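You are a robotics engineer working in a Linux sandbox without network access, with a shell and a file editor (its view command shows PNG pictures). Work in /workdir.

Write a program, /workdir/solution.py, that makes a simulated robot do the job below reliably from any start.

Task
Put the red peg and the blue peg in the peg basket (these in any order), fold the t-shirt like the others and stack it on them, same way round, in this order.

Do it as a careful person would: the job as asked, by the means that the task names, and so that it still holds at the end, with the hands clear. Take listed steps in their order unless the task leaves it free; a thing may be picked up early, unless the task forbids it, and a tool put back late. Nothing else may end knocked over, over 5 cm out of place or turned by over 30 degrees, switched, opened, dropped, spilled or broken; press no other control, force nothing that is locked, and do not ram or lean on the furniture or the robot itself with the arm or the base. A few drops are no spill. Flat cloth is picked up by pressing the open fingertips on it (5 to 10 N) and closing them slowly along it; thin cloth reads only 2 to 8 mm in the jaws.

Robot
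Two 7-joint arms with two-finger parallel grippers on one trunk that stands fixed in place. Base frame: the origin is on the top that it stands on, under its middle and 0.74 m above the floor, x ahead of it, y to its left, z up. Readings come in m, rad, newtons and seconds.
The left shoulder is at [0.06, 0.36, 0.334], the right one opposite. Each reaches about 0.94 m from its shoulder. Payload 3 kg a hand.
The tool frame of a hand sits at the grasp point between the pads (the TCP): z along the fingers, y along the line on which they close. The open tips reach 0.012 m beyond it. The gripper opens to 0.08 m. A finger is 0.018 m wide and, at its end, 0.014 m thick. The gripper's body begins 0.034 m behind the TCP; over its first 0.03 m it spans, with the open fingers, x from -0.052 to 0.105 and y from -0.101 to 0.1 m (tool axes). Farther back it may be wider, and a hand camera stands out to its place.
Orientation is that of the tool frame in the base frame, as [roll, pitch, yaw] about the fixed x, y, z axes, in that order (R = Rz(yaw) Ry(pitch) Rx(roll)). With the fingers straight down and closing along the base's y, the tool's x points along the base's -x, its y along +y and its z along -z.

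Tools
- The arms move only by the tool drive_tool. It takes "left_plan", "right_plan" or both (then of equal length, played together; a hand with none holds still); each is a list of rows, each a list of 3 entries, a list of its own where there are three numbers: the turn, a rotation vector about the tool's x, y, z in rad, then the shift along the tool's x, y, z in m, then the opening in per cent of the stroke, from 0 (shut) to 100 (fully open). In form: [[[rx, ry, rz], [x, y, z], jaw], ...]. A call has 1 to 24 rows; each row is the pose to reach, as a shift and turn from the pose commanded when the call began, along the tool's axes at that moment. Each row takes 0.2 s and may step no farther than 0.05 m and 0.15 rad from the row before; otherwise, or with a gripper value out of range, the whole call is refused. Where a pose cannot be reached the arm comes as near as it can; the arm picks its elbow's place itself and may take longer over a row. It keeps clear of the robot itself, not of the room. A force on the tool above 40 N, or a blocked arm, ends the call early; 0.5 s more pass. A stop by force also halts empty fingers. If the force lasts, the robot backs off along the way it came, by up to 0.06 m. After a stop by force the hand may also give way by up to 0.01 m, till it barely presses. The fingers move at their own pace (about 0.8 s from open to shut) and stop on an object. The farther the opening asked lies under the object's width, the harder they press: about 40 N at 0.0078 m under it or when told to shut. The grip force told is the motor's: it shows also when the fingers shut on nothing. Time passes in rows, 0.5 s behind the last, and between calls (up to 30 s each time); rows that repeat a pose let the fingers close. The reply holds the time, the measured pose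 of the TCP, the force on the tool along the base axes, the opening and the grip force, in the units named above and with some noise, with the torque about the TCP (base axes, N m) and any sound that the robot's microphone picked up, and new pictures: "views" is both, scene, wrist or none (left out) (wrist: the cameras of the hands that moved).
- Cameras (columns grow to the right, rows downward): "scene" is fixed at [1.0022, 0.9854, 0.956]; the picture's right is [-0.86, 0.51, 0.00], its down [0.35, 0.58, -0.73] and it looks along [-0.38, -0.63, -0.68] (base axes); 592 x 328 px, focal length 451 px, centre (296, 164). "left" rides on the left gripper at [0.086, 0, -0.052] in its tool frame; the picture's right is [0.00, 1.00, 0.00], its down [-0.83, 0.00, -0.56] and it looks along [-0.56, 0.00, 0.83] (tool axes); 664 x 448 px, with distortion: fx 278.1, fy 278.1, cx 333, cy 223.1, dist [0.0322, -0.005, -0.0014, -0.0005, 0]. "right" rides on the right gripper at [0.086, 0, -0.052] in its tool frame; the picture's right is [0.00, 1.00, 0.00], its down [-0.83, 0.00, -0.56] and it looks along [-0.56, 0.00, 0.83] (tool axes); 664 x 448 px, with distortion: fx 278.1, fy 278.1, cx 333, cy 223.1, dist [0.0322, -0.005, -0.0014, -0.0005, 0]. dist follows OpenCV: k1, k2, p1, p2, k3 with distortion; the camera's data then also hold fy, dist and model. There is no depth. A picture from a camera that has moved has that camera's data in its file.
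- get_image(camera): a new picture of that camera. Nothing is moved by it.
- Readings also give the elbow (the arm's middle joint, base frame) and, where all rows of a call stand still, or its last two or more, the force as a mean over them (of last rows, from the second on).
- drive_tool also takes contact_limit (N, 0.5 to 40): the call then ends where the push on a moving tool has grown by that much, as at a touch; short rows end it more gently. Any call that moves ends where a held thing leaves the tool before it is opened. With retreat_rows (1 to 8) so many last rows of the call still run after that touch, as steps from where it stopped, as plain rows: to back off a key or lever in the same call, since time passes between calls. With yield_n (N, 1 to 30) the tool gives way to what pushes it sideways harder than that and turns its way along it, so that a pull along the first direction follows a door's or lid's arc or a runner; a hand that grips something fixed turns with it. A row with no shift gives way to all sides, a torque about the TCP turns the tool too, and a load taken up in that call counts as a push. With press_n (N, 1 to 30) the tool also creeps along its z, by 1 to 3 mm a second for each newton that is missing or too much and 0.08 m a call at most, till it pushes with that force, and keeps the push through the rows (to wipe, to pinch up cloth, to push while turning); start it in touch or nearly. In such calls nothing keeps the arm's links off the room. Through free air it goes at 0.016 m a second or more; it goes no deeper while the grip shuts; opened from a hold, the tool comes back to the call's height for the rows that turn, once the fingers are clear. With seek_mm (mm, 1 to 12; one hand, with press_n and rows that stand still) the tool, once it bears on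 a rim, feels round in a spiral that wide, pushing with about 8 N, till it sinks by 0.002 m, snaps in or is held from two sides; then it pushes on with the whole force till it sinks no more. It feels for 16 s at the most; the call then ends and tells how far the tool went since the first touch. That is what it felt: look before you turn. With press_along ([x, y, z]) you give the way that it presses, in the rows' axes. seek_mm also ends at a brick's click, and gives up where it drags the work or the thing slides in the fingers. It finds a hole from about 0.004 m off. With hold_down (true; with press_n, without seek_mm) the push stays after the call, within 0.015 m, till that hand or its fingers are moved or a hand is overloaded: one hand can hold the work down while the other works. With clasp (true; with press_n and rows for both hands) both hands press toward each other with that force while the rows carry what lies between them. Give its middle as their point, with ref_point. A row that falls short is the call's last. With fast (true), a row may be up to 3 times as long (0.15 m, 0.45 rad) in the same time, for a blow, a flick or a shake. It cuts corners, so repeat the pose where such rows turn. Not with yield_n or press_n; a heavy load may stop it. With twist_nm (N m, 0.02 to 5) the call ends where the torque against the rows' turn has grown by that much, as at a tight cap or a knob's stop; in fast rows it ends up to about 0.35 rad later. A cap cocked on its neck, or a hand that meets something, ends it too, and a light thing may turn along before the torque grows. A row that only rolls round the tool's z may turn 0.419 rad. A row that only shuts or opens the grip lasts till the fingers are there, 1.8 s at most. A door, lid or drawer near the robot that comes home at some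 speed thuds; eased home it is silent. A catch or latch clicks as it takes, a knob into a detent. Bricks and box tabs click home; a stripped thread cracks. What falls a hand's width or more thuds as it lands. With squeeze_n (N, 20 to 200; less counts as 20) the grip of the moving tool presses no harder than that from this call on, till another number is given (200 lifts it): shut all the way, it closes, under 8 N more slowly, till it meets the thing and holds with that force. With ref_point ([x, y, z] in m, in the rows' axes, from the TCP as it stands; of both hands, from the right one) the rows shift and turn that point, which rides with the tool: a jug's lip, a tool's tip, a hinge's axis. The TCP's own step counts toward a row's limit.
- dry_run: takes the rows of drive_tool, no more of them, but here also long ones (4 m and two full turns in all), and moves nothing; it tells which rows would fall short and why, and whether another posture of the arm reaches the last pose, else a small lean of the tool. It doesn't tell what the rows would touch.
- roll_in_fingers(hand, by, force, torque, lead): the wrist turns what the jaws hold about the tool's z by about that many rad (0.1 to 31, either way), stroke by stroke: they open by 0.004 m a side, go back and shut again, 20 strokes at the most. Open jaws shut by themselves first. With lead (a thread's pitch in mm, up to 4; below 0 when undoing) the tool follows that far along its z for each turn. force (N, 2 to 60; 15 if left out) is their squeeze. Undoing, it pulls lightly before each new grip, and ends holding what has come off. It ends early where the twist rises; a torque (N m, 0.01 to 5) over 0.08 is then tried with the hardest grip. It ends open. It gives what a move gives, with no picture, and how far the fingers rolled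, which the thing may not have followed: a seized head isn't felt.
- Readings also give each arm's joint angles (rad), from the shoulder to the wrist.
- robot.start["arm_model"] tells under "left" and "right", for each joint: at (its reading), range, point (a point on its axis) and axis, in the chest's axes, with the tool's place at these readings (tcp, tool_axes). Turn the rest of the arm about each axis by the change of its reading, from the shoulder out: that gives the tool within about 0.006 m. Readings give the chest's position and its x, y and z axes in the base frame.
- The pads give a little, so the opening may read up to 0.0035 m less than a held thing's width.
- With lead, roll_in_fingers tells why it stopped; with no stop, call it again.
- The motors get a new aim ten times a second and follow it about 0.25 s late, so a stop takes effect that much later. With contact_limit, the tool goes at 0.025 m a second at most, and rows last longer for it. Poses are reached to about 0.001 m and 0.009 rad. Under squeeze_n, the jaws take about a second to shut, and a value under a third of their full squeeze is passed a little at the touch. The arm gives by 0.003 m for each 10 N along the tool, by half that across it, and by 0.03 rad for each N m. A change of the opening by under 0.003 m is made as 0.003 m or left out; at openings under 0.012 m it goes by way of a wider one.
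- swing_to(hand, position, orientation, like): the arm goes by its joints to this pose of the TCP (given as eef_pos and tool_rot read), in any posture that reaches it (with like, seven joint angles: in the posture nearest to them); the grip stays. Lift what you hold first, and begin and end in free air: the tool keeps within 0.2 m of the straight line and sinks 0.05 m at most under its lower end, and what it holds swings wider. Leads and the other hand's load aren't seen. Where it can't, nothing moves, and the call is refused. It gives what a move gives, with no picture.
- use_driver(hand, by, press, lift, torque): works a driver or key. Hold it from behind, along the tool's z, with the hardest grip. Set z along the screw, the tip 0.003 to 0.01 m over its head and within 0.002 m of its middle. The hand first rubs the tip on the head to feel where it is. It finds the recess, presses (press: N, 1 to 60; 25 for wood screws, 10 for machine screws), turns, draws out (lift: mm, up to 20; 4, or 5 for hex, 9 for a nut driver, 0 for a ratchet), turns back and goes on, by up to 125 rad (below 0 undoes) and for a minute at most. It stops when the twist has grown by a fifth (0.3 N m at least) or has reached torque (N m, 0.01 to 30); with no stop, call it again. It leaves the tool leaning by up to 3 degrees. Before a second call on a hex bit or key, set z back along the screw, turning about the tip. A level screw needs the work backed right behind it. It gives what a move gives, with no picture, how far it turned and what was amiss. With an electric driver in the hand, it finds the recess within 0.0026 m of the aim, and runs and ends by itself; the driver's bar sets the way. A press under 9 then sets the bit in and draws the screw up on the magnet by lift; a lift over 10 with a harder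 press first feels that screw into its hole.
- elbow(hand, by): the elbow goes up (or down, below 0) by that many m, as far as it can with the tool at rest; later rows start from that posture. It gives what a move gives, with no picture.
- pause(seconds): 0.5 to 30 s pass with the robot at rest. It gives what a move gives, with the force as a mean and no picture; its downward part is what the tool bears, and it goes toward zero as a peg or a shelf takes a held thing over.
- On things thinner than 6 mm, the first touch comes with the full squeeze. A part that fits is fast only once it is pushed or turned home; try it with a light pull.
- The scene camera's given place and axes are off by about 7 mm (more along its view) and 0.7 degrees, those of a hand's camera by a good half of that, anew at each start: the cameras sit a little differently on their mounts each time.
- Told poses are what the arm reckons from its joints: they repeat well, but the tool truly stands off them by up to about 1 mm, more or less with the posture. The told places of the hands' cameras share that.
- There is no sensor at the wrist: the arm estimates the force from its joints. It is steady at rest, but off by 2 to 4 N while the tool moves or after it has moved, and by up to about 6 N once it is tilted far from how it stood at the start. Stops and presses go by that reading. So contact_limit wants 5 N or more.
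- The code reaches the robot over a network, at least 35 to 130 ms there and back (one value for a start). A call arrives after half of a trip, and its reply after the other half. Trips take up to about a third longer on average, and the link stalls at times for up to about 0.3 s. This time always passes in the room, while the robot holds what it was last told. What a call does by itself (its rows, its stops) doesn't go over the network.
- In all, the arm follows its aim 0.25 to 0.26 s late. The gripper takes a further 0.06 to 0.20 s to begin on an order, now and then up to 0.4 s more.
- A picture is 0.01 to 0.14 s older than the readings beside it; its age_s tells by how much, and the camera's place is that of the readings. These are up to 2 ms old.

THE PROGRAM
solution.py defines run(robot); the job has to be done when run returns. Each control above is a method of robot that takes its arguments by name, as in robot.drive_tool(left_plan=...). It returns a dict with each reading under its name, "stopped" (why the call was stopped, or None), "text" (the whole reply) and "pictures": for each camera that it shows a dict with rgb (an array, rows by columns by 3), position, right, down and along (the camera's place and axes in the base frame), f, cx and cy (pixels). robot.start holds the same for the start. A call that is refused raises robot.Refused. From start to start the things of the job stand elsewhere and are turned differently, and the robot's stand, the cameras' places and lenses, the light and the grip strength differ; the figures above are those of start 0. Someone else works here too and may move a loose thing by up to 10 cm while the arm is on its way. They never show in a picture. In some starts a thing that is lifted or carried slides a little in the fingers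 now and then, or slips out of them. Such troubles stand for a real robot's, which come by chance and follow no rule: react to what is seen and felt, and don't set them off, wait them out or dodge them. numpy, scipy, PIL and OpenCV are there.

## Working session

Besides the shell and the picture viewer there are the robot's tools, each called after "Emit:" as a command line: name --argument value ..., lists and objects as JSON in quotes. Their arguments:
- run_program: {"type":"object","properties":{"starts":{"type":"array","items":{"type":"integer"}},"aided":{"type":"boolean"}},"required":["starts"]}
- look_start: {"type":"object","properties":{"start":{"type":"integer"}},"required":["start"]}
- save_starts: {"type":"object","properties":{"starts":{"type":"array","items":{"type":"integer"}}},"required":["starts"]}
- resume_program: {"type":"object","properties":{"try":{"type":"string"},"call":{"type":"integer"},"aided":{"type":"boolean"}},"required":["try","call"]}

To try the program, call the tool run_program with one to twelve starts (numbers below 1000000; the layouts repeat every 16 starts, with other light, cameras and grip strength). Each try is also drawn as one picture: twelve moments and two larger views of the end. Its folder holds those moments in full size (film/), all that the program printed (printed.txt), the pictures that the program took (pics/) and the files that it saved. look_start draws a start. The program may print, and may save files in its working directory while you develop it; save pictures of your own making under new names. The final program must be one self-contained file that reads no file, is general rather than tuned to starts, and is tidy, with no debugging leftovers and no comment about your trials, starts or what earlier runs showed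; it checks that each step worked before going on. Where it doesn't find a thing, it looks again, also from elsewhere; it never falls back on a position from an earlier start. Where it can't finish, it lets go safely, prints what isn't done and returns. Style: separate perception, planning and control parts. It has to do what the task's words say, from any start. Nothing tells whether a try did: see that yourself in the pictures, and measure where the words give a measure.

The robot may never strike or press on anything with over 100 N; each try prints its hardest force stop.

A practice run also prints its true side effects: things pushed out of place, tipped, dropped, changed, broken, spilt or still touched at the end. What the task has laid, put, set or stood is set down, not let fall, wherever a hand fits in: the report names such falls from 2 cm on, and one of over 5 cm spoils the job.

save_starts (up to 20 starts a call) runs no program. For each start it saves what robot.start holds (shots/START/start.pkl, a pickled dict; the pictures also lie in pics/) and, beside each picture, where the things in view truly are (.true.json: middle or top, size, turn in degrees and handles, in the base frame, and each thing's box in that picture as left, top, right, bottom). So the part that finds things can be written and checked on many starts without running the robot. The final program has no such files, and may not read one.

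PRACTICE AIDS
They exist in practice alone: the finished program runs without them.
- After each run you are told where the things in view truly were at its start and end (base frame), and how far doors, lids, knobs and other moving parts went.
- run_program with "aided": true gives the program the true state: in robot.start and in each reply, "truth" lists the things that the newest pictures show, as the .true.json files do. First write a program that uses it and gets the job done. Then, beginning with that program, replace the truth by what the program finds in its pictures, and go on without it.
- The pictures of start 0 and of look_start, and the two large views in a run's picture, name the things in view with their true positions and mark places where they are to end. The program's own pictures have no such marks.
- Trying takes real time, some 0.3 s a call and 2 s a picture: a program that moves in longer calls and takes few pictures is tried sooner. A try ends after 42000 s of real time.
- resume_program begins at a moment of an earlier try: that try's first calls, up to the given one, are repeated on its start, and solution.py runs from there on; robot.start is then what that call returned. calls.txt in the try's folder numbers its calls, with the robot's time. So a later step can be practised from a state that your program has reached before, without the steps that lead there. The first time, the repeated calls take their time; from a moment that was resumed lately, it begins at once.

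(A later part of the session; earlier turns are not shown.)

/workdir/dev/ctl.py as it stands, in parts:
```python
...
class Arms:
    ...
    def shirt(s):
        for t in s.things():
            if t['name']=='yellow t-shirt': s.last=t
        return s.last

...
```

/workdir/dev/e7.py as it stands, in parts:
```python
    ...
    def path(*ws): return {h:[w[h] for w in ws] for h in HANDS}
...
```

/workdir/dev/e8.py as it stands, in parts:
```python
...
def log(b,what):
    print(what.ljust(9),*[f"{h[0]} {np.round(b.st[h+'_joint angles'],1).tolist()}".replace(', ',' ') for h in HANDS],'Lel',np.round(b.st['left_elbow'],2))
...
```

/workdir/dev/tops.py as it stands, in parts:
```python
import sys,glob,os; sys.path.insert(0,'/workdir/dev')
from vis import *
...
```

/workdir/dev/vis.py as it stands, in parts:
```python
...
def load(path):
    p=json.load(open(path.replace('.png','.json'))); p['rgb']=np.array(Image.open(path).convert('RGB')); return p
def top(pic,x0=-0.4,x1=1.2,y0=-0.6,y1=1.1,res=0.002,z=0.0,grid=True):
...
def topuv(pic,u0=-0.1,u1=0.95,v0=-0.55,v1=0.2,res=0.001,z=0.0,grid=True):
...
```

View /workdir/view/a.png

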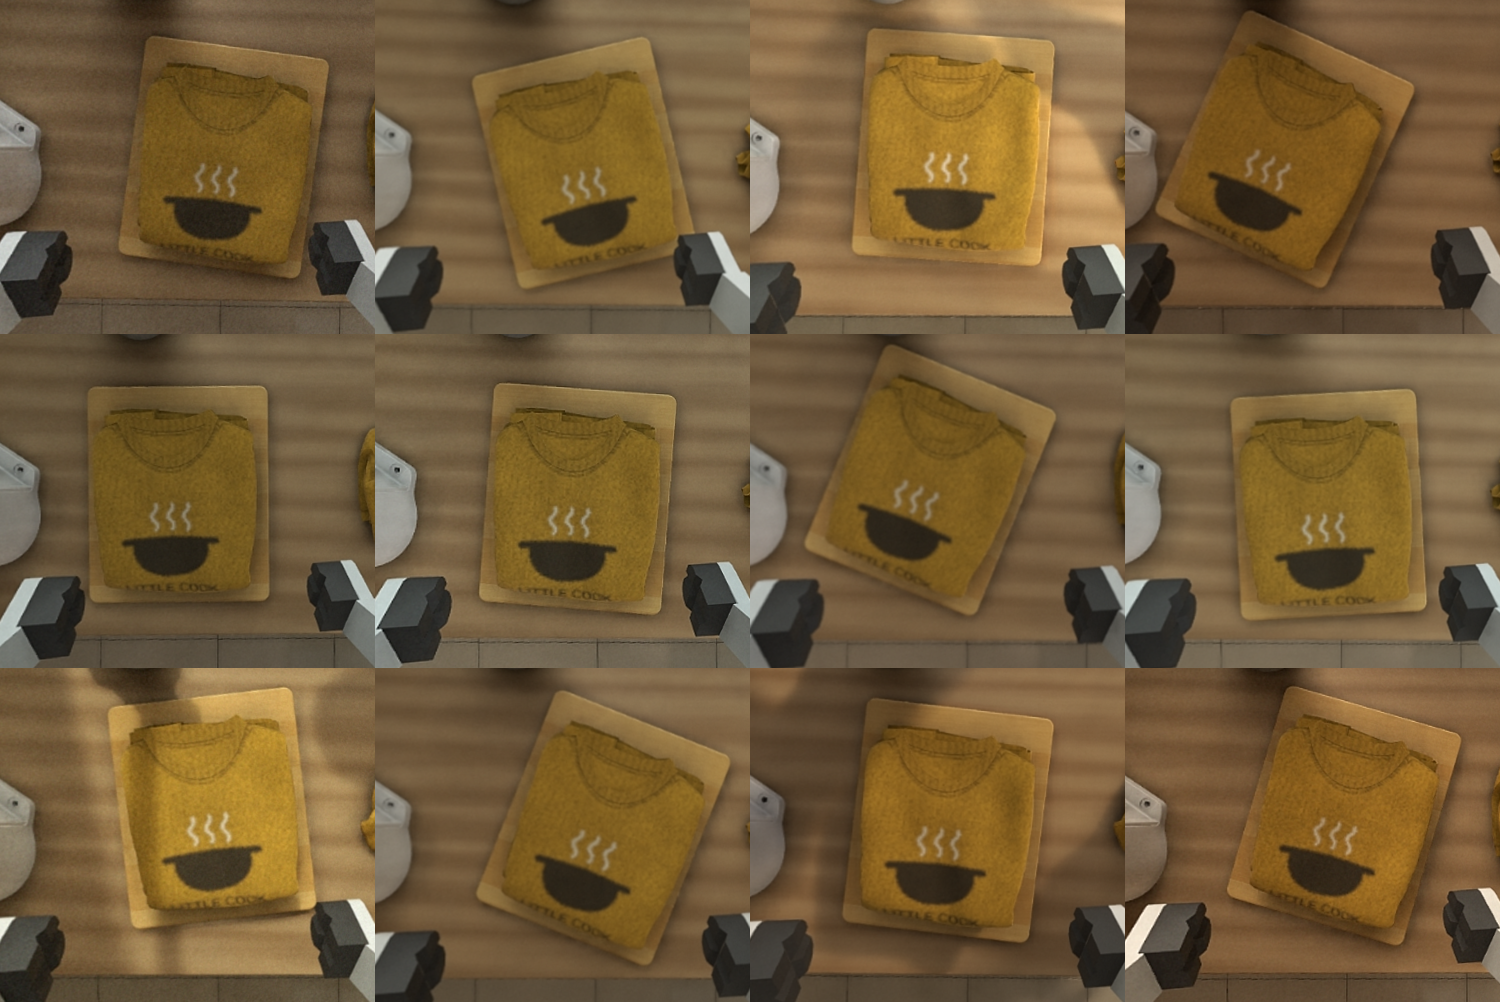

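View /workdir/view/b.png

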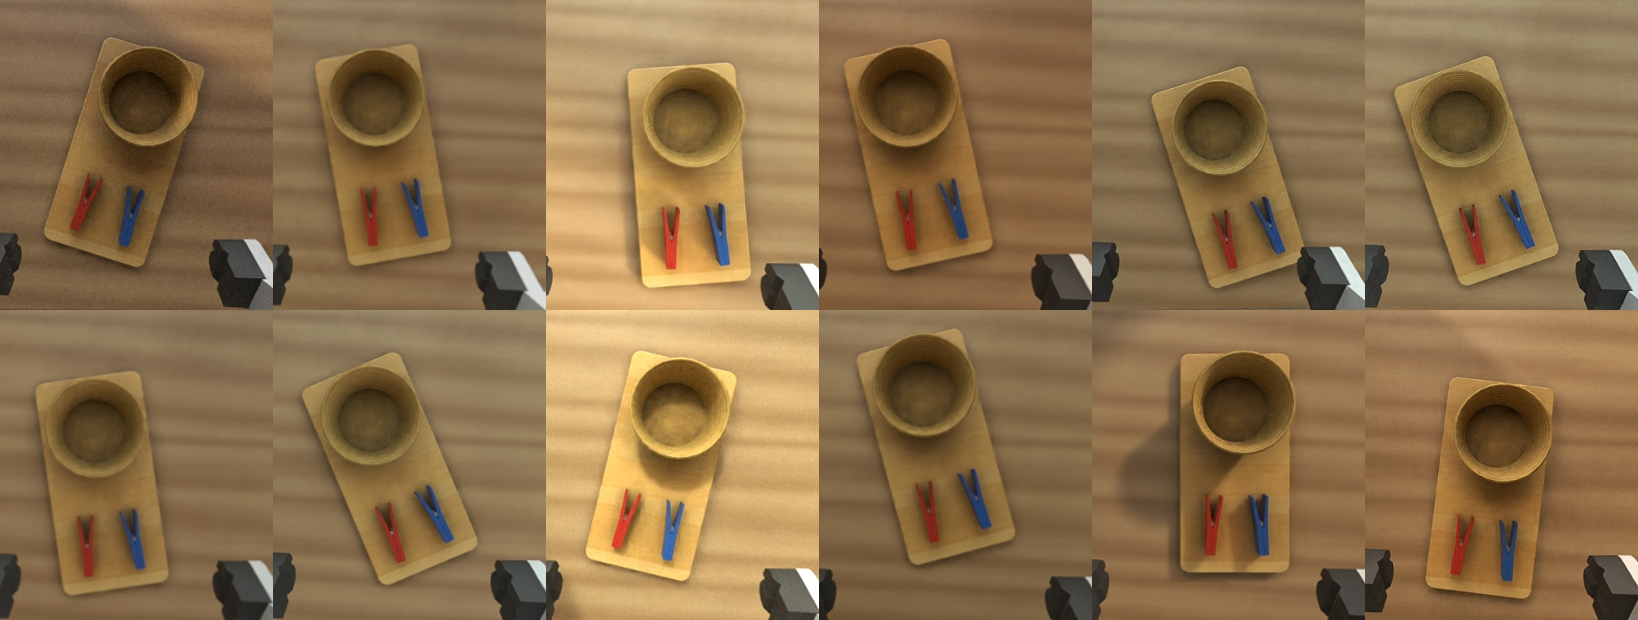

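```bash
mkdir -p /workdir/src && cd /workdir/src && cat > a_geometry.py <<'E'
"""Put two pegs in their basket, fold a t-shirt and stack it on the folded ones.

Everything is reckoned in the table frame: u runs along the table's front edge from the pile to
the peg tray, v from that edge toward the robot, z up from the table top.
"""
from dataclasses import dataclass, field, replace

import cv2
import numpy as np
from scipy import ndimage, optimize, signal
from scipy.spatial.transform import Rotation

# ======================================================================================
# Geometry and sizes (m, rad)
# ======================================================================================

BASE_TO_TABLE = Rotation.from_euler("z", -np.pi / 4).as_matrix()
HANDS = ("left", "right")
SHOULDER = {"left": BASE_TO_TABLE @ [0.06, 0.36, 0.334], "right": BASE_TO_TABLE @ [0.06, -0.36, 0.334]}
FRONT_EDGE = -0.46
OPEN = 0.08

HEM_WIDTH, SHIRT_LENGTH = 0.345, 0.465
FOLDED_WIDTH, FOLDED_LENGTH = 0.215, 0.244
PILE_TOP = 0.051
BASKET_RADIUS, BASKET_RIM, BASKET_FLOOR = 0.057, 0.056, 0.015
PEG_TOP = 0.024


def vec(*values):
    return np.array(values, float)


def at(place, z):
    return vec(place[0], place[1], z)


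def norm(vector):
    return float(np.linalg.norm(vector))


def unit(vector):
    return np.asarray(vector, float) / (norm(vector) + 1e-12)


def heading(vector):
    return float(np.arctan2(vector[1], vector[0]))


def direction(angle):
    return vec(np.cos(angle), np.sin(angle))


def perp(vector):
    return vec(-vector[1], vector[0])


def wrap(angle):
    return (angle + np.pi) % (2 * np.pi) - np.pi


@dataclass
class Frame:
    """Level axes of a garment: a runs toward the collar, b to the right of that."""
    origin: np.ndarray
    angle: float

    @property
    def along(self):
        return direction(self.angle)

    @property
    def across(self):
        return -perp(self.along)

    def place(self, a, b):
        return self.origin + np.multiply.outer(a, self.along) + np.multiply.outer(b, self.across)

    def local(self, places):
        return (places - self.origin) @ self.along, (places - self.origin) @ self.across

    def corners(self, length, width):
        return self.place(vec(-1, -1, 1, 1) * length / 2, vec(-1, 1, 1, -1) * width / 2)


E
cat > b_perception.py <<'E'
# ======================================================================================
# Perception
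# ======================================================================================

class TopView:
    """A camera picture resampled onto a level plane at a given height."""

    def __init__(self, picture, height, box=(-0.2, 1.06, -0.56, 0.22), cell=0.002):
        self.picture, self.height, self.cell = picture, height, cell
        self.corner = vec(box[0], box[2])
        self.places = np.dstack(np.meshgrid(np.arange(box[0], box[1], cell), np.arange(box[2], box[3], cell)))
        self.eye = BASE_TO_TABLE @ picture["position"]
        rgb, self.seen = self._resample(self.places)
        self.red, self.green, self.blue = np.log(cv2.GaussianBlur(rgb, (0, 0), 0.8) + 4).transpose(2, 0, 1)
        wood_yellow, wood_red = self._wood_colour()
        self.yellowness = self.green - self.blue - wood_yellow
        self.redness = self.red - self.green - wood_red

    def _resample(self, places):
        pic = self.picture
        rays = np.dstack([places, np.full(places.shape[:2], self.height)]) - self.eye
        x, y, z = (rays @ (BASE_TO_TABLE @ pic[axis]) for axis in ("right", "down", "along"))
        x, y = x / np.maximum(z, 1e-3), y / np.maximum(z, 1e-3)
        k1, k2, p1, p2, k3 = pic["dist"] if pic.get("dist") is not None else np.zeros(5)
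        r2 = np.minimum(x * x + y * y, 4.0)
        gain = 1 + r2 * (k1 + r2 * (k2 + r2 * k3))
        col = pic["cx"] + pic["f"] * (x * gain + 2 * p1 * x * y + p2 * (r2 + 2 * x * x))
        row = pic["cy"] + pic.get("fy", pic["f"]) * (y * gain + p1 * (r2 + 2 * y * y) + 2 * p2 * x * y)
        rows, cols = pic["rgb"].shape[:2]
        seen = (z > 0.01) & (col > 1) & (col < cols - 2) & (row > 1) & (row < rows - 2)
        col, row = (np.where(seen, c, -9).astype(np.float32) for c in (col, row))
        return cv2.remap(pic["rgb"].astype(np.float32), col, row, cv2.INTER_LINEAR), seen

    def _wood_colour(self):
        """Colour ratios of the bare table in this picture, which carry the camera's colour cast."""
        table = np.dstack(np.meshgrid(np.arange(0.05, 1.0, 0.01), np.arange(FRONT_EDGE + 0.02, 0.12, 0.01)))
        rgb, seen = self._resample(table)
        red, green, blue = np.log(rgb[seen] + 4).T
        warm = (green - blue > 0.15) & (red - green > 0.08)
        if warm.sum() < 20:
            return 0.4, 0.25
        wood = warm & (green - blue < np.percentile((green - blue)[warm], 15) + 0.2)
        return np.median((green - blue)[wood]), np.median((red - green)[wood])

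    def cells(self, places):
        return np.round((np.asarray(places) - self.corner) / self.cell).astype(np.int32)

    def sample(self, mask, places):
        col, row = np.moveaxis(self.cells(places), -1, 0)
        inside = (col >= 0) & (col < mask.shape[1]) & (row >= 0) & (row < mask.shape[0])
        return mask[np.where(inside, row, 0), np.where(inside, col, 0)] & inside

    def silhouette(self, footprint, top):
        """The cells that an upright body with this footprint covers in the picture."""
        layers = [self.eye[:2] + (footprint - self.eye[:2]) * (self.eye[2] - self.height) / (self.eye[2] - z)
                  for z in (0.0, top)]
        mask = np.zeros(self.seen.shape, np.uint8)
        return cv2.fillConvexPoly(mask, cv2.convexHull(self.cells(np.vstack(layers))), 1) > 0

    def blobs(self, mask, least_area):
        labels, count = ndimage.label(mask)
        areas = np.bincount(labels.ravel(), minlength=count + 1)[1:] * self.cell ** 2
        return [labels == i + 1 for i in np.argsort(-areas) if areas[i] >= least_area]

    def disc(self, radius):
        return cv2.getStructuringElement(cv2.MORPH_ELLIPSE, (2 * int(round(radius / self.cell)) + 1,) * 2)

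    def opened(self, mask, radius):
        return cv2.morphologyEx(mask.astype(np.uint8), cv2.MORPH_OPEN, self.disc(radius)) > 0

    def closed(self, mask, radius):
        return cv2.morphologyEx(mask.astype(np.uint8), cv2.MORPH_CLOSE, self.disc(radius)) > 0

    def cloth(self):
        return self.opened(self.seen & (self.yellowness > 0.46) & (self.redness < 0.3), 0.004)


@dataclass
class Peg:
    place: np.ndarray
    axis: float


def find_peg(picture, colour, height=PEG_TOP):
    view = TopView(picture, height, box=(0.3, 1.06, -0.52, 0.2), cell=0.0012)
    if colour == "red":
        mask = (view.redness > 0.42) & (view.yellowness < 0.25)
    else:
        mask = (view.redness < -0.4) & (view.yellowness < -0.65)
    for blob in view.blobs(view.closed(mask & view.seen, 0.005), 2.5e-4):
        places = view.places[blob]
        axis = np.linalg.eigh(np.cov(places.T))[1][:, 1]
        frame = Frame(places.mean(0), heading(axis))
        a, b = frame.local(places)
        if 0.045 < np.ptp(a) < 0.1 and np.ptp(b) < 0.045:
            return Peg(frame.place((a.min() + a.max()) / 2, 0.0), frame.angle)
    return None


def find_basket(picture):
    """The centre of the basket's rim: the place round which edges form a circle of its size."""
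    view = TopView(picture, BASKET_RIM, box=(0.5, 1.06, -0.5, 0.14), cell=0.0015)
    edges = 0
    for channel in (view.green, view.yellowness):
        smooth = cv2.GaussianBlur(channel.astype(np.float32), (0, 0), 1.0)
        slope = np.gradient(smooth, axis=1) + 1j * np.gradient(smooth, axis=0)
        edges = edges + slope ** 2
    edges = edges / (np.abs(edges) + 0.012 ** 2) * ndimage.binary_erosion(view.seen, iterations=5)
    steps = np.arange(-45, 46) * view.cell
    offsets = steps[None, :] + 1j * steps[:, None]
    ring = np.exp(-0.5 * ((np.abs(offsets) - (BASKET_RADIUS - 0.004)) / 0.003) ** 2)
    score = signal.fftconvolve(edges, ring * np.exp(-2j * np.angle(offsets)) / ring.sum(), mode="same").real
    best = np.unravel_index(np.argmax(score), score.shape)
    find_basket.score = score[best]
    return view.places[best] if score[best] > 0.3 else None


class Outline:
    """A piece of cloth as it lies, seen from above."""

    def __init__(self, view, cloth):
        self.view = view
        self.mask = ndimage.binary_fill_holes(cloth)
        self.places = view.places[self.mask]
        self.area = len(self.places) * view.cell ** 2
        self.centre = self.places.mean(0)
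        contour = max(cv2.findContours(self.mask.astype(np.uint8), cv2.RETR_EXTERNAL, cv2.CHAIN_APPROX_NONE)[0], key=len)
        self.border = ndimage.gaussian_filter1d(view.corner + contour[:, 0] * view.cell, 1.5, axis=0, mode="wrap")
        dark = self.mask & ~cloth & (view.green < np.median(view.green[cloth]) - 0.45)
        prints = view.blobs(view.opened(dark, 0.006), 0.0012)
        self.print_place = view.places[prints[0]].mean(0) if prints else None

    def covers(self, places):
        return self.view.sample(self.mask, places)

    def near(self, place, radius):
        return self.places[np.linalg.norm(self.places - place, axis=1) < radius]

    def thickest_place(self):
        depth = ndimage.distance_transform_edt(self.mask)
        return self.view.places[np.unravel_index(np.argmax(depth), depth.shape)]

    def farthest(self, way):
        return self.border[np.argmax(self.border @ way)]

    def ends(self):
        """The two points of the outline that lie farthest apart."""
        hull = cv2.convexHull(self.border.astype(np.float32))[:, 0].astype(float)
        gaps = np.linalg.norm(hull[:, None] - hull[None], axis=2)
        first, second = np.unravel_index(np.argmax(gaps), gaps.shape)
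        return hull[first], hull[second]

    def inward(self, place, radius=0.035):
        """The way into the cloth from a point on its border."""
        return unit(self.near(place, radius).mean(0) - place)

    def sides(self, frame, a_from, a_to):
        """Where the cloth ends on the left and on the right (b), typically, within a band of a."""
        a, b = frame.local(self.places)
        rows = [b[np.abs(a - level) < 0.002] for level in np.arange(a_from, a_to, 0.005)]
        rows = [(row.min(), row.max()) for row in rows if len(row)]
        return np.median(rows, axis=0) if rows else np.zeros(2)

    def extent(self, frame, b_from, b_to):
        """Where the cloth begins and ends (a), typically, within a band of b."""
        return self.sides(Frame(frame.origin, frame.angle + np.pi / 2), -b_to, -b_from)

    def box(self, collar_way):
        """The smallest rectangle round the cloth, its a axis toward collar_way: frame, length, width."""
        centre, _, degrees = cv2.minAreaRect(self.border.astype(np.float32))
        angle = max(np.radians(degrees + 90 * np.arange(4)), key=lambda x: direction(x) @ collar_way)
        frame = Frame(vec(*centre), wrap(angle))
        a, b = frame.local(self.border)
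        return frame, np.ptp(a), np.ptp(b)


def find_pile(picture):
    """The frame of the folded shirts: their middle, with a toward the collars."""
    view = TopView(picture, PILE_TOP - 0.004, box=(-0.25, 0.45, -0.54, 0.04))
    for blob in view.blobs(view.cloth(), 0.025):
        pile = Outline(view, blob)
        if pile.print_place is not None:
            frame, length, width = pile.box(pile.centre - pile.print_place)
            if abs(length - FOLDED_LENGTH) < 0.035 and abs(width - FOLDED_WIDTH) < 0.035:
                return frame
    return None


def find_shirt(picture, pile, basket, height=0.004):
    """The loose shirt: the yellow cloth that is neither the pile nor the basket."""
    view = TopView(picture, height)
    rim = basket + (BASKET_RADIUS + 0.01) * direction(np.linspace(0, 2 * np.pi, 24)).T
    others = view.silhouette(rim, BASKET_RIM)
    others |= view.silhouette(pile.corners(FOLDED_LENGTH + 0.025, FOLDED_WIDTH + 0.025), PILE_TOP)
    cloth = view.opened(view.cloth() & ~others, 0.004)
    groups = view.blobs(view.closed(cloth, 0.02), 0.008)
    if not groups:
        return None
    pieces = view.blobs(cloth & groups[0], 0.0008)
    return Outline(view, pieces[0] if len(pieces) == 1 else groups[0])


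def find_hem(shirt):
    """The straight edge of the hem's length with square corners: its frame, and the misfit (0 to 1)."""
    a, b = np.meshgrid(np.arange(-0.042, 0.15, 0.006), np.arange(-0.219, 0.22, 0.006))
    model = (a > 0) & (np.abs(b) < HEM_WIDTH / 2)
    soft = cv2.GaussianBlur(shirt.mask.astype(np.float32), (0, 0), 2)

    def misfit(guess):
        col, row = np.moveaxis((Frame(guess[:2], guess[2]).place(a, b) - shirt.view.corner) / shirt.view.cell, -1, 0)
        seen = cv2.remap(soft, col.astype(np.float32), row.astype(np.float32), cv2.INTER_LINEAR)
        return np.abs(seen - model).sum() / model.sum()

    corners = cv2.approxPolyDP(shirt.border.astype(np.float32), 0.012, True)[:, 0].astype(float)
    guesses = [vec(*(p + q) / 2, heading(perp(q - p))) for p in corners for q in corners if 0.25 < norm(q - p) < 0.4]
    fits = [optimize.minimize(misfit, guess, method="Nelder-Mead",
                              options=dict(initial_simplex=guess + np.vstack([np.zeros(3), np.diag([0.01, 0.01, 0.06])]),
                                           xatol=5e-4, fatol=1e-3))
            for guess in sorted(guesses, key=misfit)[:3]]
    if not fits:
        return None, 1.0
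    best = min(fits, key=lambda fit: fit.fun)
    return Frame(best.x[:2], wrap(best.x[2])), float(best.fun)


E
cd /workdir && cat > dev/lib.py <<'E'
import sys,glob,os,time; sys.path.insert(0,'/workdir/dev')
import vis; from vis import load,sheet,topuv,json
exec(''.join(open(f).read() for f in sorted(glob.glob('/workdir/src/[abc]_*.py'))))
def lefts(run): return [x for x in sorted(glob.glob(f'/workdir/runs/{run}/pics/*left.png')) if not os.path.basename(x).startswith('000_')]
def truth(s):
    T={}
    for f in glob.glob(f'/workdir/shots/{s%16}/pics/*.true.json'):
        for t in json.load(open(f))['things']:
            if 'centre' in t and (t['name'] not in T or t['centre'][2]>T[t['name']]['centre'][2]): T[t['name']]=dict(t,uv=(BASE_TO_TABLE@t['centre'])[:2])
    return T
class Canvas:
    def __init__(s,pic,box=(0.1,0.86,-0.52,0.18),res=0.002,z=0.004):
        s.box,s.res=box,res; s.im=topuv(pic,*box,res=res,z=z,grid=False)
    def px(s,p): p=np.asarray(p); return np.stack([(p[...,0]-s.box[0])/s.res,(s.box[3]-p[...,1])/s.res],-1).round().astype(np.int32)
    def line(s,pts,c=(0,255,255),closed=False): cv2.polylines(s.im,[s.px(np.array(pts))],closed,c,1)
    def dot(s,p,c=(255,0,0)): cv2.circle(s.im,tuple(int(x) for x in s.px(p)),3,c,-1)
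    def text(s,t,row=0): cv2.putText(s.im,t,(3,14+14*row),0,0.45,(255,255,255),1)
E
cat > /tmp/v.py <<'E'
exec(open('/workdir/dev/lib.py').read())
for d in sorted(glob.glob('runs/008_*')):
    s=int(d.split('start')[1]); T=truth(s); f=[load(x) for x in lefts(d[5:])]; o=f'{s} '
    for k in (0,2):
        for c in ('red','blue'):
            p=find_peg(f[k],c); t=T[c+' peg']
            o+=' none' if p is None else f" {c[0]}{np.round((p.place-t['uv'])*1e3).astype(int)}{np.degrees(wrap(2*(p.axis-np.radians(t['yaw']+45)))/2):.0f}"
        b=find_basket(f[k]); o+=' Bnone' if b is None else f" B{np.round((b-T['peg basket']['uv'])*1e3).astype(int)}"; o+=f'{find_basket.score:.2f} |'
    for k in (0,1):
        p=find_pile(f[k]); o+=' Pnone' if p is None else f' P{np.round(p.origin,3)} {np.degrees(p.angle)-45:.0f}'
    if 'folded yellow t-shirt' in T: t=T['folded yellow t-shirt']; o+=f" T{t['uv'].round(3)} {t['yaw']}"
    print(o)
t=time.time(); find_shirt(f[0],p,b); print(time.time()-t); t=time.time(); find_peg(f[0],'red'); print(time.time()-t); t=time.time(); find_basket(f[0]); print(time.time()-t)
E
python /tmp/v.py
```

```text
16  r[-1  5]0 b[-2  4]-2 B[3 4]0.81 | r[1 4]-1 b[-1  4]-1 B[1 2]0.86 | P[ 0.131 -0.261] 36 P[ 0.115 -0.267] 36
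17  r[-11  -2]1 b[-13  -7]3 B[-12  -5]0.82 | r[-4 -2]-1 b[-5 -8]-0 B[-4 -5]0.84 | P[ 0.115 -0.27 ] 58 P[ 0.099 -0.273] 58
18  r[ -6 -11]1 b[ -8 -13]3 B[ -7 -10]0.81 | r[-5 -6]1 b[-5 -9]1 B[-3 -4]0.85 | Pnone P[ 0.092 -0.252] 43
19  r[-3  5]0 b[-4  0]0 B[-4  2]0.81 | r[-4  1]0 b[-3 -4]1 B[-4  2]0.87 | Pnone P[ 0.034 -0.256] 20
20  r[-15   7]1 b[-18   4]0 B[-16   1]0.77 | r[-3  4]0 b[-5  1]-0 B[-2 -3]0.72 | Pnone P[ 0.058 -0.269] 45
21  r[0 1]1 b[-1  1]-0 B[-1  0]0.76 | r[1 1]1 b[ 1 -2]0 B[-3 -3]0.81 | P[ 0.106 -0.273] 38 P[ 0.089 -0.274] 41
23  none b[-7 -3]0 B[-5 -2]0.76 | r[0 2]-1 b[-1 -5]-0 B[-2  0]0.82 | P[ 0.068 -0.245] 20 P[ 0.059 -0.251] 22
24  r[-6  0]1 b[-6 -4]1 B[-5 -2]0.76 | r[-2  2]-0 b[-1 -3]-1 B[-2  0]0.83 | P[ 0.099 -0.279] 46 P[ 0.09  -0.283] 46
25  r[-5 -1]1 b[-6 -1]-0 B[-3 -1]0.85 | r[-2 -1]-0 b[-3 -4]-1 B[ 0 -2]0.88 | P[ 0.113 -0.24 ] 49 P[ 0.104 -0.244] 53 T[ 0.104 -0.244] 53.0
27  r[ 5 -3]2 b[ 4 -4]2 B[ 4 -2]0.82 | r[ 2 -5]0 b[ 3 -7]1 B[1 1]0.89 | P[ 0.127 -0.268] 21 P[ 0.122 -0.27 ] 23 T[ 0.12  -0.269] 24.0
28  r[ 0 -3]0 b[-2 -4]-0 B[ 3 -2]0.81 | r[-2 -1]-0 b[-1 -4]1 B[1 3]0.89 | P[ 0.089 -0.254] 36 P[ 0.082 -0.26 ] 38
29  none b[0 1]2 B[0 1]0.84 | r[3 1]0 b[2 0]-1 B[ 3 -1]0.83 | P[ 0.126 -0.254] 27 P[ 0.11  -0.255] 28
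0.02871870994567871
0.02815532684326172
0.019092082977294922
```

```bash
cd /workdir/src && python - <<'E'
s=open('b_perception.py').read()
s=s.replace('''    find_basket.score = score[best]
    return view.places[best] if score[best] > 0.3 else None
''','''    if score[best] < 0.5:
        return None
    weights = np.maximum(score - 0.8 * score[best], 0) * (np.linalg.norm(view.places - view.places[best], axis=2) < 0.01)
    return np.tensordot(weights, view.places, 2) / weights.sum()
''')
s=s.replace('''class Outline:
''','''def camera_axes(picture):
    return np.column_stack([picture[axis] for axis in ("right", "down", "along")])


def remounted(picture, mount):
    """The picture with its camera shifted by mount[:3] and turned by mount[3:], in the camera's axes."""
    axes = camera_axes(picture)
    right, down, along = (axes @ Rotation.from_rotvec(mount[3:]).as_matrix()).T
    return dict(picture, position=picture["position"] + axes @ mount[:3], right=right, down=down, along=along)


def fit_mount(sightings):
    """How a camera sits on its mount, from lists of (picture, point seen), one list for each landmark."""
    def moved(picture, point, mount):
        true = remounted(picture, mount)
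        ray = camera_axes(true) @ camera_axes(picture).T @ (BASE_TO_TABLE.T @ point - picture["position"])
        return (true["position"] + ray * (point[2] - true["position"][2]) / ray[2])[:2]

    def errors(scaled):
        mount = scaled * spread
        places = [np.array([moved(*sighting, mount) for sighting in landmark]) for landmark in sightings if landmark]
        scatter = np.concatenate([(group - np.median(group, axis=0)).ravel() for group in places] + [[]]) / 0.001
        return np.concatenate([scaled, np.sign(scatter) * np.sqrt(9 * np.log1p(scatter ** 2 / 9))])

    spread = np.repeat([0.003, 0.006], 3)
    return optimize.least_squares(errors, np.zeros(6), diff_step=None).x * spread


class Outline:
''',1)
s=s.replace(", diff_step=None","")
open('b_perception.py','w').write(s)
E
cat > c_planning.py <<'E'
# ======================================================================================
# Planning
# ======================================================================================

TWIST_MIDDLE = {"left": -np.pi / 4, "right": np.pi / 4}
TWIST_RANGE = 2.6
HAND_UNDERSIDE = np.array([(x, y, -0.034) for x in (-0.035, 0.0, 0.035) for y in np.linspace(-0.101, 0.101, 9)]
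                          + [(x, y, -0.034) for x in (-0.052, 0.07, 0.105) for y in (-0.03, 0.03)])


@dataclass
class Pose:
    """A hand: its TCP, the way its camera looks (yaw), the way its fingers lean, and its opening."""
    point: np.ndarray
    yaw: float
    lean: np.ndarray = field(default_factory=lambda: np.zeros(2))
    jaw: float = OPEN

    @property
    def place(self):
        return self.point[:2]

    def axes(self):
        c, s = direction(self.yaw)
        tilt = Rotation.from_rotvec([self.lean[1], -self.lean[0], 0]).as_matrix()
        return tilt @ np.array([[-c, -s, 0], [-s, c, 0], [0, 0, -1.0]])

    def toward(self, goal, part):
        return Pose(self.point + (goal.point - self.point) * part, self.yaw + (goal.yaw - self.yaw) * part,
                    self.lean + (goal.lean - self.lean) * part, goal.jaw)

    def but(self, **changes):
        return replace(self, **changes)

    def at_height(self, z):
        return self.but(point=at(self.point, z))

    def above(self, z):
        return self.at_height(max(z, self.point[2]))

    def shifted(self, way, dz=0.0):
        return self.but(point=self.point + at(way, dz))


def azimuth(hand, place):
    return heading(place[:2] - SHOULDER[hand][:2])


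def easy_yaw(hand, place):
    """The yaw that puts the wrist's last joint in the middle of its range."""
    return azimuth(hand, place) + TWIST_MIDDLE[hand]


def unwrapped(hand, place, yaw):
    return easy_yaw(hand, place) + wrap(yaw - easy_yaw(hand, place))


def stretch(hand, point, outward_lean):
    """The distance from shoulder to wrist with the fingers leaning that much away from the shoulder."""
    offset = point - SHOULDER[hand]
    c, s = direction(outward_lean)
    return float(np.hypot(norm(offset[:2]) - 0.21 * s - 0.088 * c, offset[2] + 0.21 * c - 0.088 * s))


def reaching(hand, point, yaw, jaw=0.0):
    """A pose in the air that leans outward no more than the arm's length asks."""
    lean = next((t for t in np.arange(0, 1.3, 0.02) if stretch(hand, point, t) <= 0.68), 1.3)
    middle = easy_yaw(hand, point)
    return Pose(point, float(np.clip(yaw, middle - TWIST_RANGE, middle + TWIST_RANGE)),
                lean * direction(azimuth(hand, point)), jaw)


def viewpoint(place, height, yaw=-np.pi / 2):
    """The pose in which the hand's camera looks straight down on a place."""
    pose = Pose(np.zeros(3), yaw, -0.597 * direction(yaw))
    return pose.but(point=at(place, height) - pose.axes() @ [0.086, 0, -0.052])


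SURVEY = viewpoint(vec(0.46, -0.27), 0.55)
SURVEY_JOINTS = [0.5, 0.4, 0.0, 1.1, 0.0, 2.2, 0.0]
RIGHT_REST = Pose(vec(0.1, -0.6, 0.3), -np.pi / 4)
RIGHT_AWAY = Pose(vec(-0.1, -0.7, 0.35), -np.pi / 4)


@dataclass
class Room:
    """What stands on the table and is to be kept clear of."""
    pile: Frame
    basket: np.ndarray

    @property
    def middle(self):
        """The u at which the shirt is spread, between the pile and the basket."""
        pile_end = self.pile.corners(FOLDED_LENGTH, FOLDED_WIDTH)[:, 0].max()
        return float(np.clip(pile_end + 0.22, 0.44, 0.47))

    def clearance(self, pose):
        points = pose.point + HAND_UNDERSIDE @ pose.axes().T
        places = points[:, :2]
        a, b = self.pile.local(places)
        tops = np.where((np.abs(a) < FOLDED_LENGTH / 2 + 0.012) & (np.abs(b) < FOLDED_WIDTH / 2 + 0.012), PILE_TOP, 0.0)
        tops[np.linalg.norm(places - self.basket, axis=1) < BASKET_RADIUS + 0.012] = BASKET_RIM
        tops[np.linalg.norm(places, axis=1) < 0.075] = 1.0
        tops[np.linalg.norm(places - SHOULDER["left"][:2], axis=1) < 0.13] = 1.0
        return float((points[:, 2] - tops).min())

    def pinch_pose(self, hand, place, closing, jaw, yaw_near=None, freedom=np.pi / 2):
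        """A pose with both fingertips on the table, closing as nearly along `closing` as reach and room allow."""
        yaw_near = easy_yaw(hand, place) if yaw_near is None else yaw_near
        outward = direction(azimuth(hand, place))
        options = []
        for turn in np.linspace(-freedom, freedom, 13):
            for side in (-np.pi / 2, np.pi / 2):
                yaw = unwrapped(hand, place, heading(closing) + side + turn)
                for tilt in np.linspace(-0.6, 0.6, 25):
                    cost = 2 * abs(turn) + 0.3 * abs(yaw - yaw_near) + 2 * abs(tilt)
                    options.append((cost, yaw, tilt))
        for _, yaw, tilt in sorted(options):
            pose = Pose(at(place, 0.0125 * np.cos(tilt) + 0.007 * abs(np.sin(tilt))), yaw, tilt * direction(yaw), jaw)
            if (abs(yaw - easy_yaw(hand, place)) < TWIST_RANGE and stretch(hand, pose.point, pose.lean @ outward) < 0.705
                    and self.clearance(pose) > 0.004):
                return pose
        return None


def share_out(first, second):
    """Which hand takes which of two places, so that the arms do not cross."""
    if (first - second) @ vec(1, 1) < 0:
        first, second = second, first
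    return {"left": first, "right": second}


def line_of(grips):
    """Middle, heading (from the right hand to the left) and length of the line between two grips."""
    across = grips["left"].place - grips["right"].place
    return grips["right"].place + across / 2, heading(across), norm(across)


def carry_line(grips, stations):
    """Paths on which two hands keep their distance through stations of (u, v, z, heading)."""
    middle, start, span = line_of(grips)
    stations = np.array([(*middle, 0.06, start), *stations], float)
    steps = [stations[0]]
    for here, there in zip(stations, stations[1:]):
        count = int(abs(there[3] - here[3]) / 0.4) + 1
        steps += [here + (there - here) * (k + 1) / count for k in range(count)]
    return {hand: [reaching(hand, at(step[:2] + sign * span / 2 * direction(step[3]), step[2]),
                            grips[hand].yaw + step[3] - start) for step in steps]
            for hand, sign in zip(HANDS, (1, -1))}


def fold_arc(grip, travel, rise, end_height, count):
    """The path on which a pinched edge is laid over by `travel`."""
    angles = np.linspace(0, np.pi, count + 1)[1:]
    heights = grip.point[2] + (end_height - grip.point[2]) * angles / np.pi + rise * norm(travel) / 2 * np.sin(angles)
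    return [grip.but(point=at(grip.place + travel * (1 - np.cos(angle)) / 2, z), jaw=0.0)
            for angle, z in zip(angles, heights)]


E
cat > d_control.py <<'E'
# ======================================================================================
# Control
# ======================================================================================

class Setback(Exception):
    """A step did not work out; the things have to be looked at anew."""


class Arms:
    """The robot's two hands, driven in the table frame."""

    def __init__(self, robot):
        self.robot = robot
        self.readings = dict(robot.start)
        self.jaw = {hand: 0.0 if self.readings[hand + "_finger_force"] > 5 else min(OPEN, self.opening(hand))
                    for hand in HANDS}
        self.mount = np.zeros(6)

    def call(self, control, **arguments):
        try:
            reply = getattr(self.robot, control)(**arguments)
        except self.robot.Refused as refusal:
            raise Setback(f"{control} was refused: {refusal}")
        self.readings.update(reply)
        return reply

    def opening(self, hand):
        return self.readings[hand + "_opening"]

    def push(self, hand):
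        """The upward force on the hand."""
        return self.readings[hand + "_ft_force"][2]

    def holds(self, hand):
        return self.jaw[hand] == 0 and self.opening(hand) > 0.0006

    def pose(self, hand):
        point = BASE_TO_TABLE @ self.readings[hand + "_eef_pos"]
        axes = BASE_TO_TABLE @ Rotation.from_euler("xyz", self.readings[hand + "_tool_rot"]).as_matrix()
        lean = unit(axes[:2, 2]) * np.arccos(np.clip(-axes[2, 2], -1, 1))
        upright_x = Rotation.from_rotvec([-lean[1], lean[0], 0]).apply(axes[:, 0])
        return Pose(point, unwrapped(hand, point, heading(-upright_x)), lean, self.jaw[hand])

    def play(self, rows, **options):
        """Drive the hands through equally long lists of poses, one pose a row."""
        total = len(next(iter(rows.values())))
        size = int(np.ceil(total / np.ceil(total / 24)))
        for first in range(0, total, size):
            plans = {}
            for hand, poses in rows.items():
                origin = poses[first - 1] if first else self.pose(hand)
                back = origin.axes().T
                plans[hand + "_plan"] = [[Rotation.from_matrix(back @ pose.axes()).as_rotvec().tolist(),
                                          (back @ (pose.point - origin.point)).tolist(),
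                                          float(np.clip(100 * pose.jaw / OPEN, 0, 100))]
                                         for pose in poses[first:first + size]]
                self.jaw[hand] = poses[first:first + size][-1].jaw
            stopped = self.call("drive_tool", **plans, **options)["stopped"]
            if stopped:
                raise Setback(stopped)
            for hand, poses in rows.items():
                if norm(self.pose(hand).point - poses[first:first + size][-1].point) > 0.025:
                    raise Setback(f"the {hand} hand fell short of its goal")

    def move(self, paths, step=0.046, **options):
        """Drive the hands together in straight lines through their lists of poses."""
        here = {hand: self.pose(hand) for hand in paths}
        rows = {hand: [] for hand in paths}
        for leg in range(max(map(len, paths.values()))):
            there = {hand: path[min(leg, len(path) - 1)] for hand, path in paths.items()}
            count = int(np.ceil(max(max(norm(there[hand].point - here[hand].point) / step,
                                        np.hypot(there[hand].yaw - here[hand].yaw,
                                                 norm(there[hand].lean - here[hand].lean)) / 0.13)
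                                    for hand in paths) + 1e-6))
            for hand in paths:
                rows[hand] += [here[hand].toward(there[hand], (k + 1) / count) for k in range(count)]
            here = there
        self.play(rows, **options)

    def grip(self, hands, jaw, **options):
        self.play({hand: [self.pose(hand).but(jaw=jaw)] for hand in hands}, **options)

    def pinch(self, grips, hover=0.14):
        """Press the open fingertips on the cloth and close them; fails if a hand comes up empty."""
        if any(grip is None for grip in grips.values()):
            raise Setback("the cloth is out of reach")
        margin = 0.008
        self.move({hand: [self.pose(hand).above(hover), grip.at_height(hover), grip.shifted((0, 0), 0.025)]
                   for hand, grip in grips.items()})
        unloaded = {hand: self.push(hand) for hand in grips}
        self.move({hand: [grip.shifted((0, 0), margin)] for hand, grip in grips.items()}, step=0.01)
        rows = {}
        for hand in grips:
            load = self.push(hand) - unloaded[hand]
            depth = margin if load < 4 else np.clip((12 - load) * 0.0003, -0.004, margin)
            pressed = self.pose(hand).shifted((0, 0), -depth)
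            rows[hand] = [pressed, pressed, pressed.but(jaw=0.0)]
        self.play(rows)
        self.check_hold(grips)

    def check_hold(self, hands):
        for hand in hands:
            if not self.holds(hand):
                raise Setback(f"the {hand} hand holds nothing")

    def carry(self, paths, **options):
        self.move(paths, **options)
        self.check_hold(paths)

    def straighten_elbow(self):
        """Bring the left arm, which stands at SURVEY, back to its upright posture if it has left it."""
        joints = self.readings["left_joint angles"]
        if max(abs(joints[2]), abs(joints[4])) > 0.6:
            self.call("swing_to", hand="left", position=(BASE_TO_TABLE.T @ SURVEY.point).tolist(), like=SURVEY_JOINTS,
                      orientation=Rotation.from_matrix(BASE_TO_TABLE.T @ SURVEY.axes()).as_euler("xyz").tolist())

    def picture(self):
        """A new picture of the left hand's camera."""
        return remounted(self.call("get_image", camera="left")["pictures"]["left"], self.mount)

    def look_from(self, pose):
        self.move({"left": [self.pose("left").above(0.16), pose]})
        return self.picture()


E
cat > /workdir/dev/log.py <<'E'


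# ---- dev logging
_call = Arms.call
_count = [0]
def _logged(self, control, **arguments):
    reply = _call(self, control, **arguments); _count[0] += 1
    with open('log.txt', 'a') as f:
        f.write(f"{_count[0]} {control} t={self.readings['time_s']:.1f} " + ' '.join(
            f"{h[0]}:{np.round(self.pose(h).point, 3).tolist()} y{self.pose(h).yaw:.2f} o{self.opening(h) * 1e3:.1f} F{np.round(self.readings[h + '_ft_force']).astype(int).tolist()} q{np.round(self.readings[h + '_joint angles'], 1).tolist()}" for h in HANDS).replace(', ', ',')
            + (f" STOP {reply['stopped']}" if reply.get('stopped') else '')
            + ''.join(' | ' + l[:200] for l in reply['text'].split('\n') if 'short' in l or 'sound' in l.lower() or 'heard' in l) + '\n')
    return reply
Arms.call = _logged
def log(*a):
    with open('log.txt', 'a') as f: f.write('# ' + ' '.join(str(x) for x in a) + '\n')
E
cd /workdir && cat > dev/r1.py <<'E'
def run(robot):
    arms=Arms(robot)
    def dry(name,paths):
        args={}
        for h,ps in paths.items():
            o=arms.pose(h); back=o.axes().T
            args[h+'_plan']=[[Rotation.from_matrix(back@p.axes()).as_rotvec().tolist(),(back@(p.point-o.point)).tolist(),50.] for p in ps]
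        print(name,robot.dry_run(**args)['text'][:300].replace('\n',' | '))
    def mv(name,paths):
        log(name)
        try: arms.move(paths)
        except Setback as e: print(name,'FAIL',e)
    def S():
        mv('survey',{'left':[arms.pose('left').above(0.15),SURVEY],'right':[arms.pose('right').above(0.15),RIGHT_REST]}); arms.straighten_elbow()
    room=Room(Frame(vec(0.03,-0.256),np.radians(65)),vec(0.8,-0.2))
    def G(L,R,cl,cr,**k): return {'left':room.pinch_pose('left',L,cl,0.04,k.get('yl')),'right':room.pinch_pose('right',R,cr,0.04,k.get('yr'))}
    def down(name,g): mv(name,{h:[arms.pose(h).above(0.14),g[h].at_height(0.14),g[h].at_height(0.03)] for h in g})
    S()
    g=G(vec(0.62,-0.37),vec(0.3,-0.37),vec(0,1),vec(0,1),yl=0,yr=0); down('hem',g)
    p=carry_line(g,[(0.46,-0.22,0.3,0),(0.47,-0.2,0.48,-0.3),(0.51,-0.21,0.42,-0.785),(0.51,-0.21,0.13,-0.785),(0.455,-0.27,0.025,-0.785)]); mv('cross',p)
    a,b=p['left'][-1].place,p['right'][-1].place
    mv('apart',{'left':[arms.pose('left').above(0.15),Pose(vec(0.56,-0.1,0.2),-0.785)],'right':[arms.pose('right').above(0.15),Pose(vec(0.3,-0.4,0.2),0)]})
    g=G(b,a,vec(1,1),vec(1,1),yl=-0.785,yr=-0.785); print(g); down('swap',g)
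    mv('unswap',carry_line(g,[(0.45,-0.23,0.3,2.2),(0.44,-0.18,0.49,1.7),(0.46,-0.05,0.5,0),(0.46,0,0.46,0),(0.46,-0.36,0.09,0),(0.46,-0.43,0.025,0)]))
    S()
    g=G(vec(0.21,-0.11),vec(0.295,-0.425),vec(1,0),vec(1,0)); print(g); down('near',g)
    mv('nearend',{h:fold_arc(g[h].at_height(0.03),vec(d,0),0.7,0.03,8) for h,d in zip(HANDS,(0.27,0.11))})
    S()
    g=G(vec(0.545,-0.44),vec(0.375,-0.44),vec(0,1),vec(0,1),yl=-np.pi,yr=0); down('half',g)
    g={h:x.shifted((0,-0.09)).at_height(0.025) for h,x in g.items()}; g={h:reaching(h,x.point,x.yaw) for h,x in g.items()}
    mv('halfend',{h:[x]+fold_arc(x.but(lean=np.zeros(2)),vec(0,0.445),0.75,0.035,14) for h,x in g.items()})
    S()
    mv('away',{'right':[RIGHT_AWAY]})
    g=room.pinch_pose('left',vec(0.46,-0.31),vec(0,1),0.05,0.); down('bundle',{'left':g})
    P=room.pile; yaw=P.angle-1.5*np.pi; lean=0.45*P.along
    mv('carry',{'left':[g.shifted((0,0.08),0.15),g.shifted((0,0.12),0.32),Pose(at(P.place(0.135,0),0.33),yaw,lean),Pose(at(P.place(0.135,0),0.29),yaw,lean)]})
    robot.get_image(camera='scene')
    mv('lay',{'left':[Pose(at(P.place(-0.115,0),0.1),yaw,lean)]})
    robot.get_image(camera='scene')
    S()
    mv('line',{'left':[reaching('left',vec(0.34,-0.42,0.58),-0.5),reaching('left',vec(0.68,0.08,0.2),-0.5)]})
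    S()
    print(arms.readings['time_s'])
E
cat > dev/mk.sh <<'E'
#!/bin/sh
cd /workdir && cat src/*.py dev/log.py "$@" > solution.py
E
sh dev/mk.sh dev/r1.py; head -12 runs/010_start10/calls.txt | cut -c1-150
```

```text
1 4.0 s drive_tool
2 7.1 s drive_tool
3 10.5 s drive_tool
4 13.8 s drive_tool
5 15.2 s drive_tool
6 16.8 s drive_tool
7 19.4 s pause
8 23.1 s drive_tool
9 26.9 s drive_tool
10 31.3 s drive_tool
11 35.4 s drive_tool
12 40.1 s drive_tool
```

Emit:
resume_program --try "010_start10" --call 7

```text
start 10: the program ran to its end; ended at 126 s after 28 calls; force stops 0; side effects: none; picture: runs/011_start10/film.png
truly, at the start (base frame, m): red peg middle [0.763, 0.289, 0.018], turned 29.0 degrees; peg basket top [0.708, 0.425, 0.015], turned -146.0 degrees; blue peg middle [0.813, 0.323, 0.018], turned 38.0 degrees; yellow t-shirt middle [0.446, 0.119, 0.035], its own corners (two of the hem, then the upper outer ends) [[0.5, 0.059, 0.002], [0.434, 0.1, 0.001], [0.504, 0.201, 0.001], [0.438, 0.025, 0.003]], the middle of its top edge [0.419, 0.221, 0.002], 17% lying open; peg basket middle [0.708, 0.425, 0.033], turned -146.0 degrees
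truly, at the end (base frame, m): red peg middle [0.763, 0.289, 0.018], turned 29.0 degrees; peg basket top [0.708, 0.425, 0.015], turned -146.0 degrees; blue peg middle [0.813, 0.323, 0.018], turned 38.0 degrees; yellow t-shirt middle [0.521, 0.681, 0.034], its own corners (two of the hem, then the upper outer ends) [[0.563, 0.746, 0.002], [0.538, 0.69, 0.031], [0.459, 0.706, 0.001], [0.588, 0.682, 0.005]], the middle of its top edge [0.432, 0.657, 0.002], 15% lying open
{'left': Pose(point=array([ 0.34181788, -0.15690797,  0.0125    ]), yaw=np.float64(-0.7853981633974483), lean=array([ 0., -0.]), jaw=0.04), 'right': Pose(point=array([ 0.56818212, -0.38309203,  0.01283423]), yaw=np.float64(-0.7853981633974484), lean=array([ 0.03535534, -0.03535534]), jaw=0.04)}
{'left': Pose(point=array([ 0.21      , -0.11      ,  0.01283423]), yaw=np.float64(-1.5707963267948961), lean=array([ 2.52660775e-17, -5.00000000e-02]), jaw=0.04), 'right': Pose(point=array([ 0.295 , -0.425 ,  0.0125]), yaw=np.float64(1.5707963267948963), lean=array([0., 0.]), jaw=0.04)}
126.3
```

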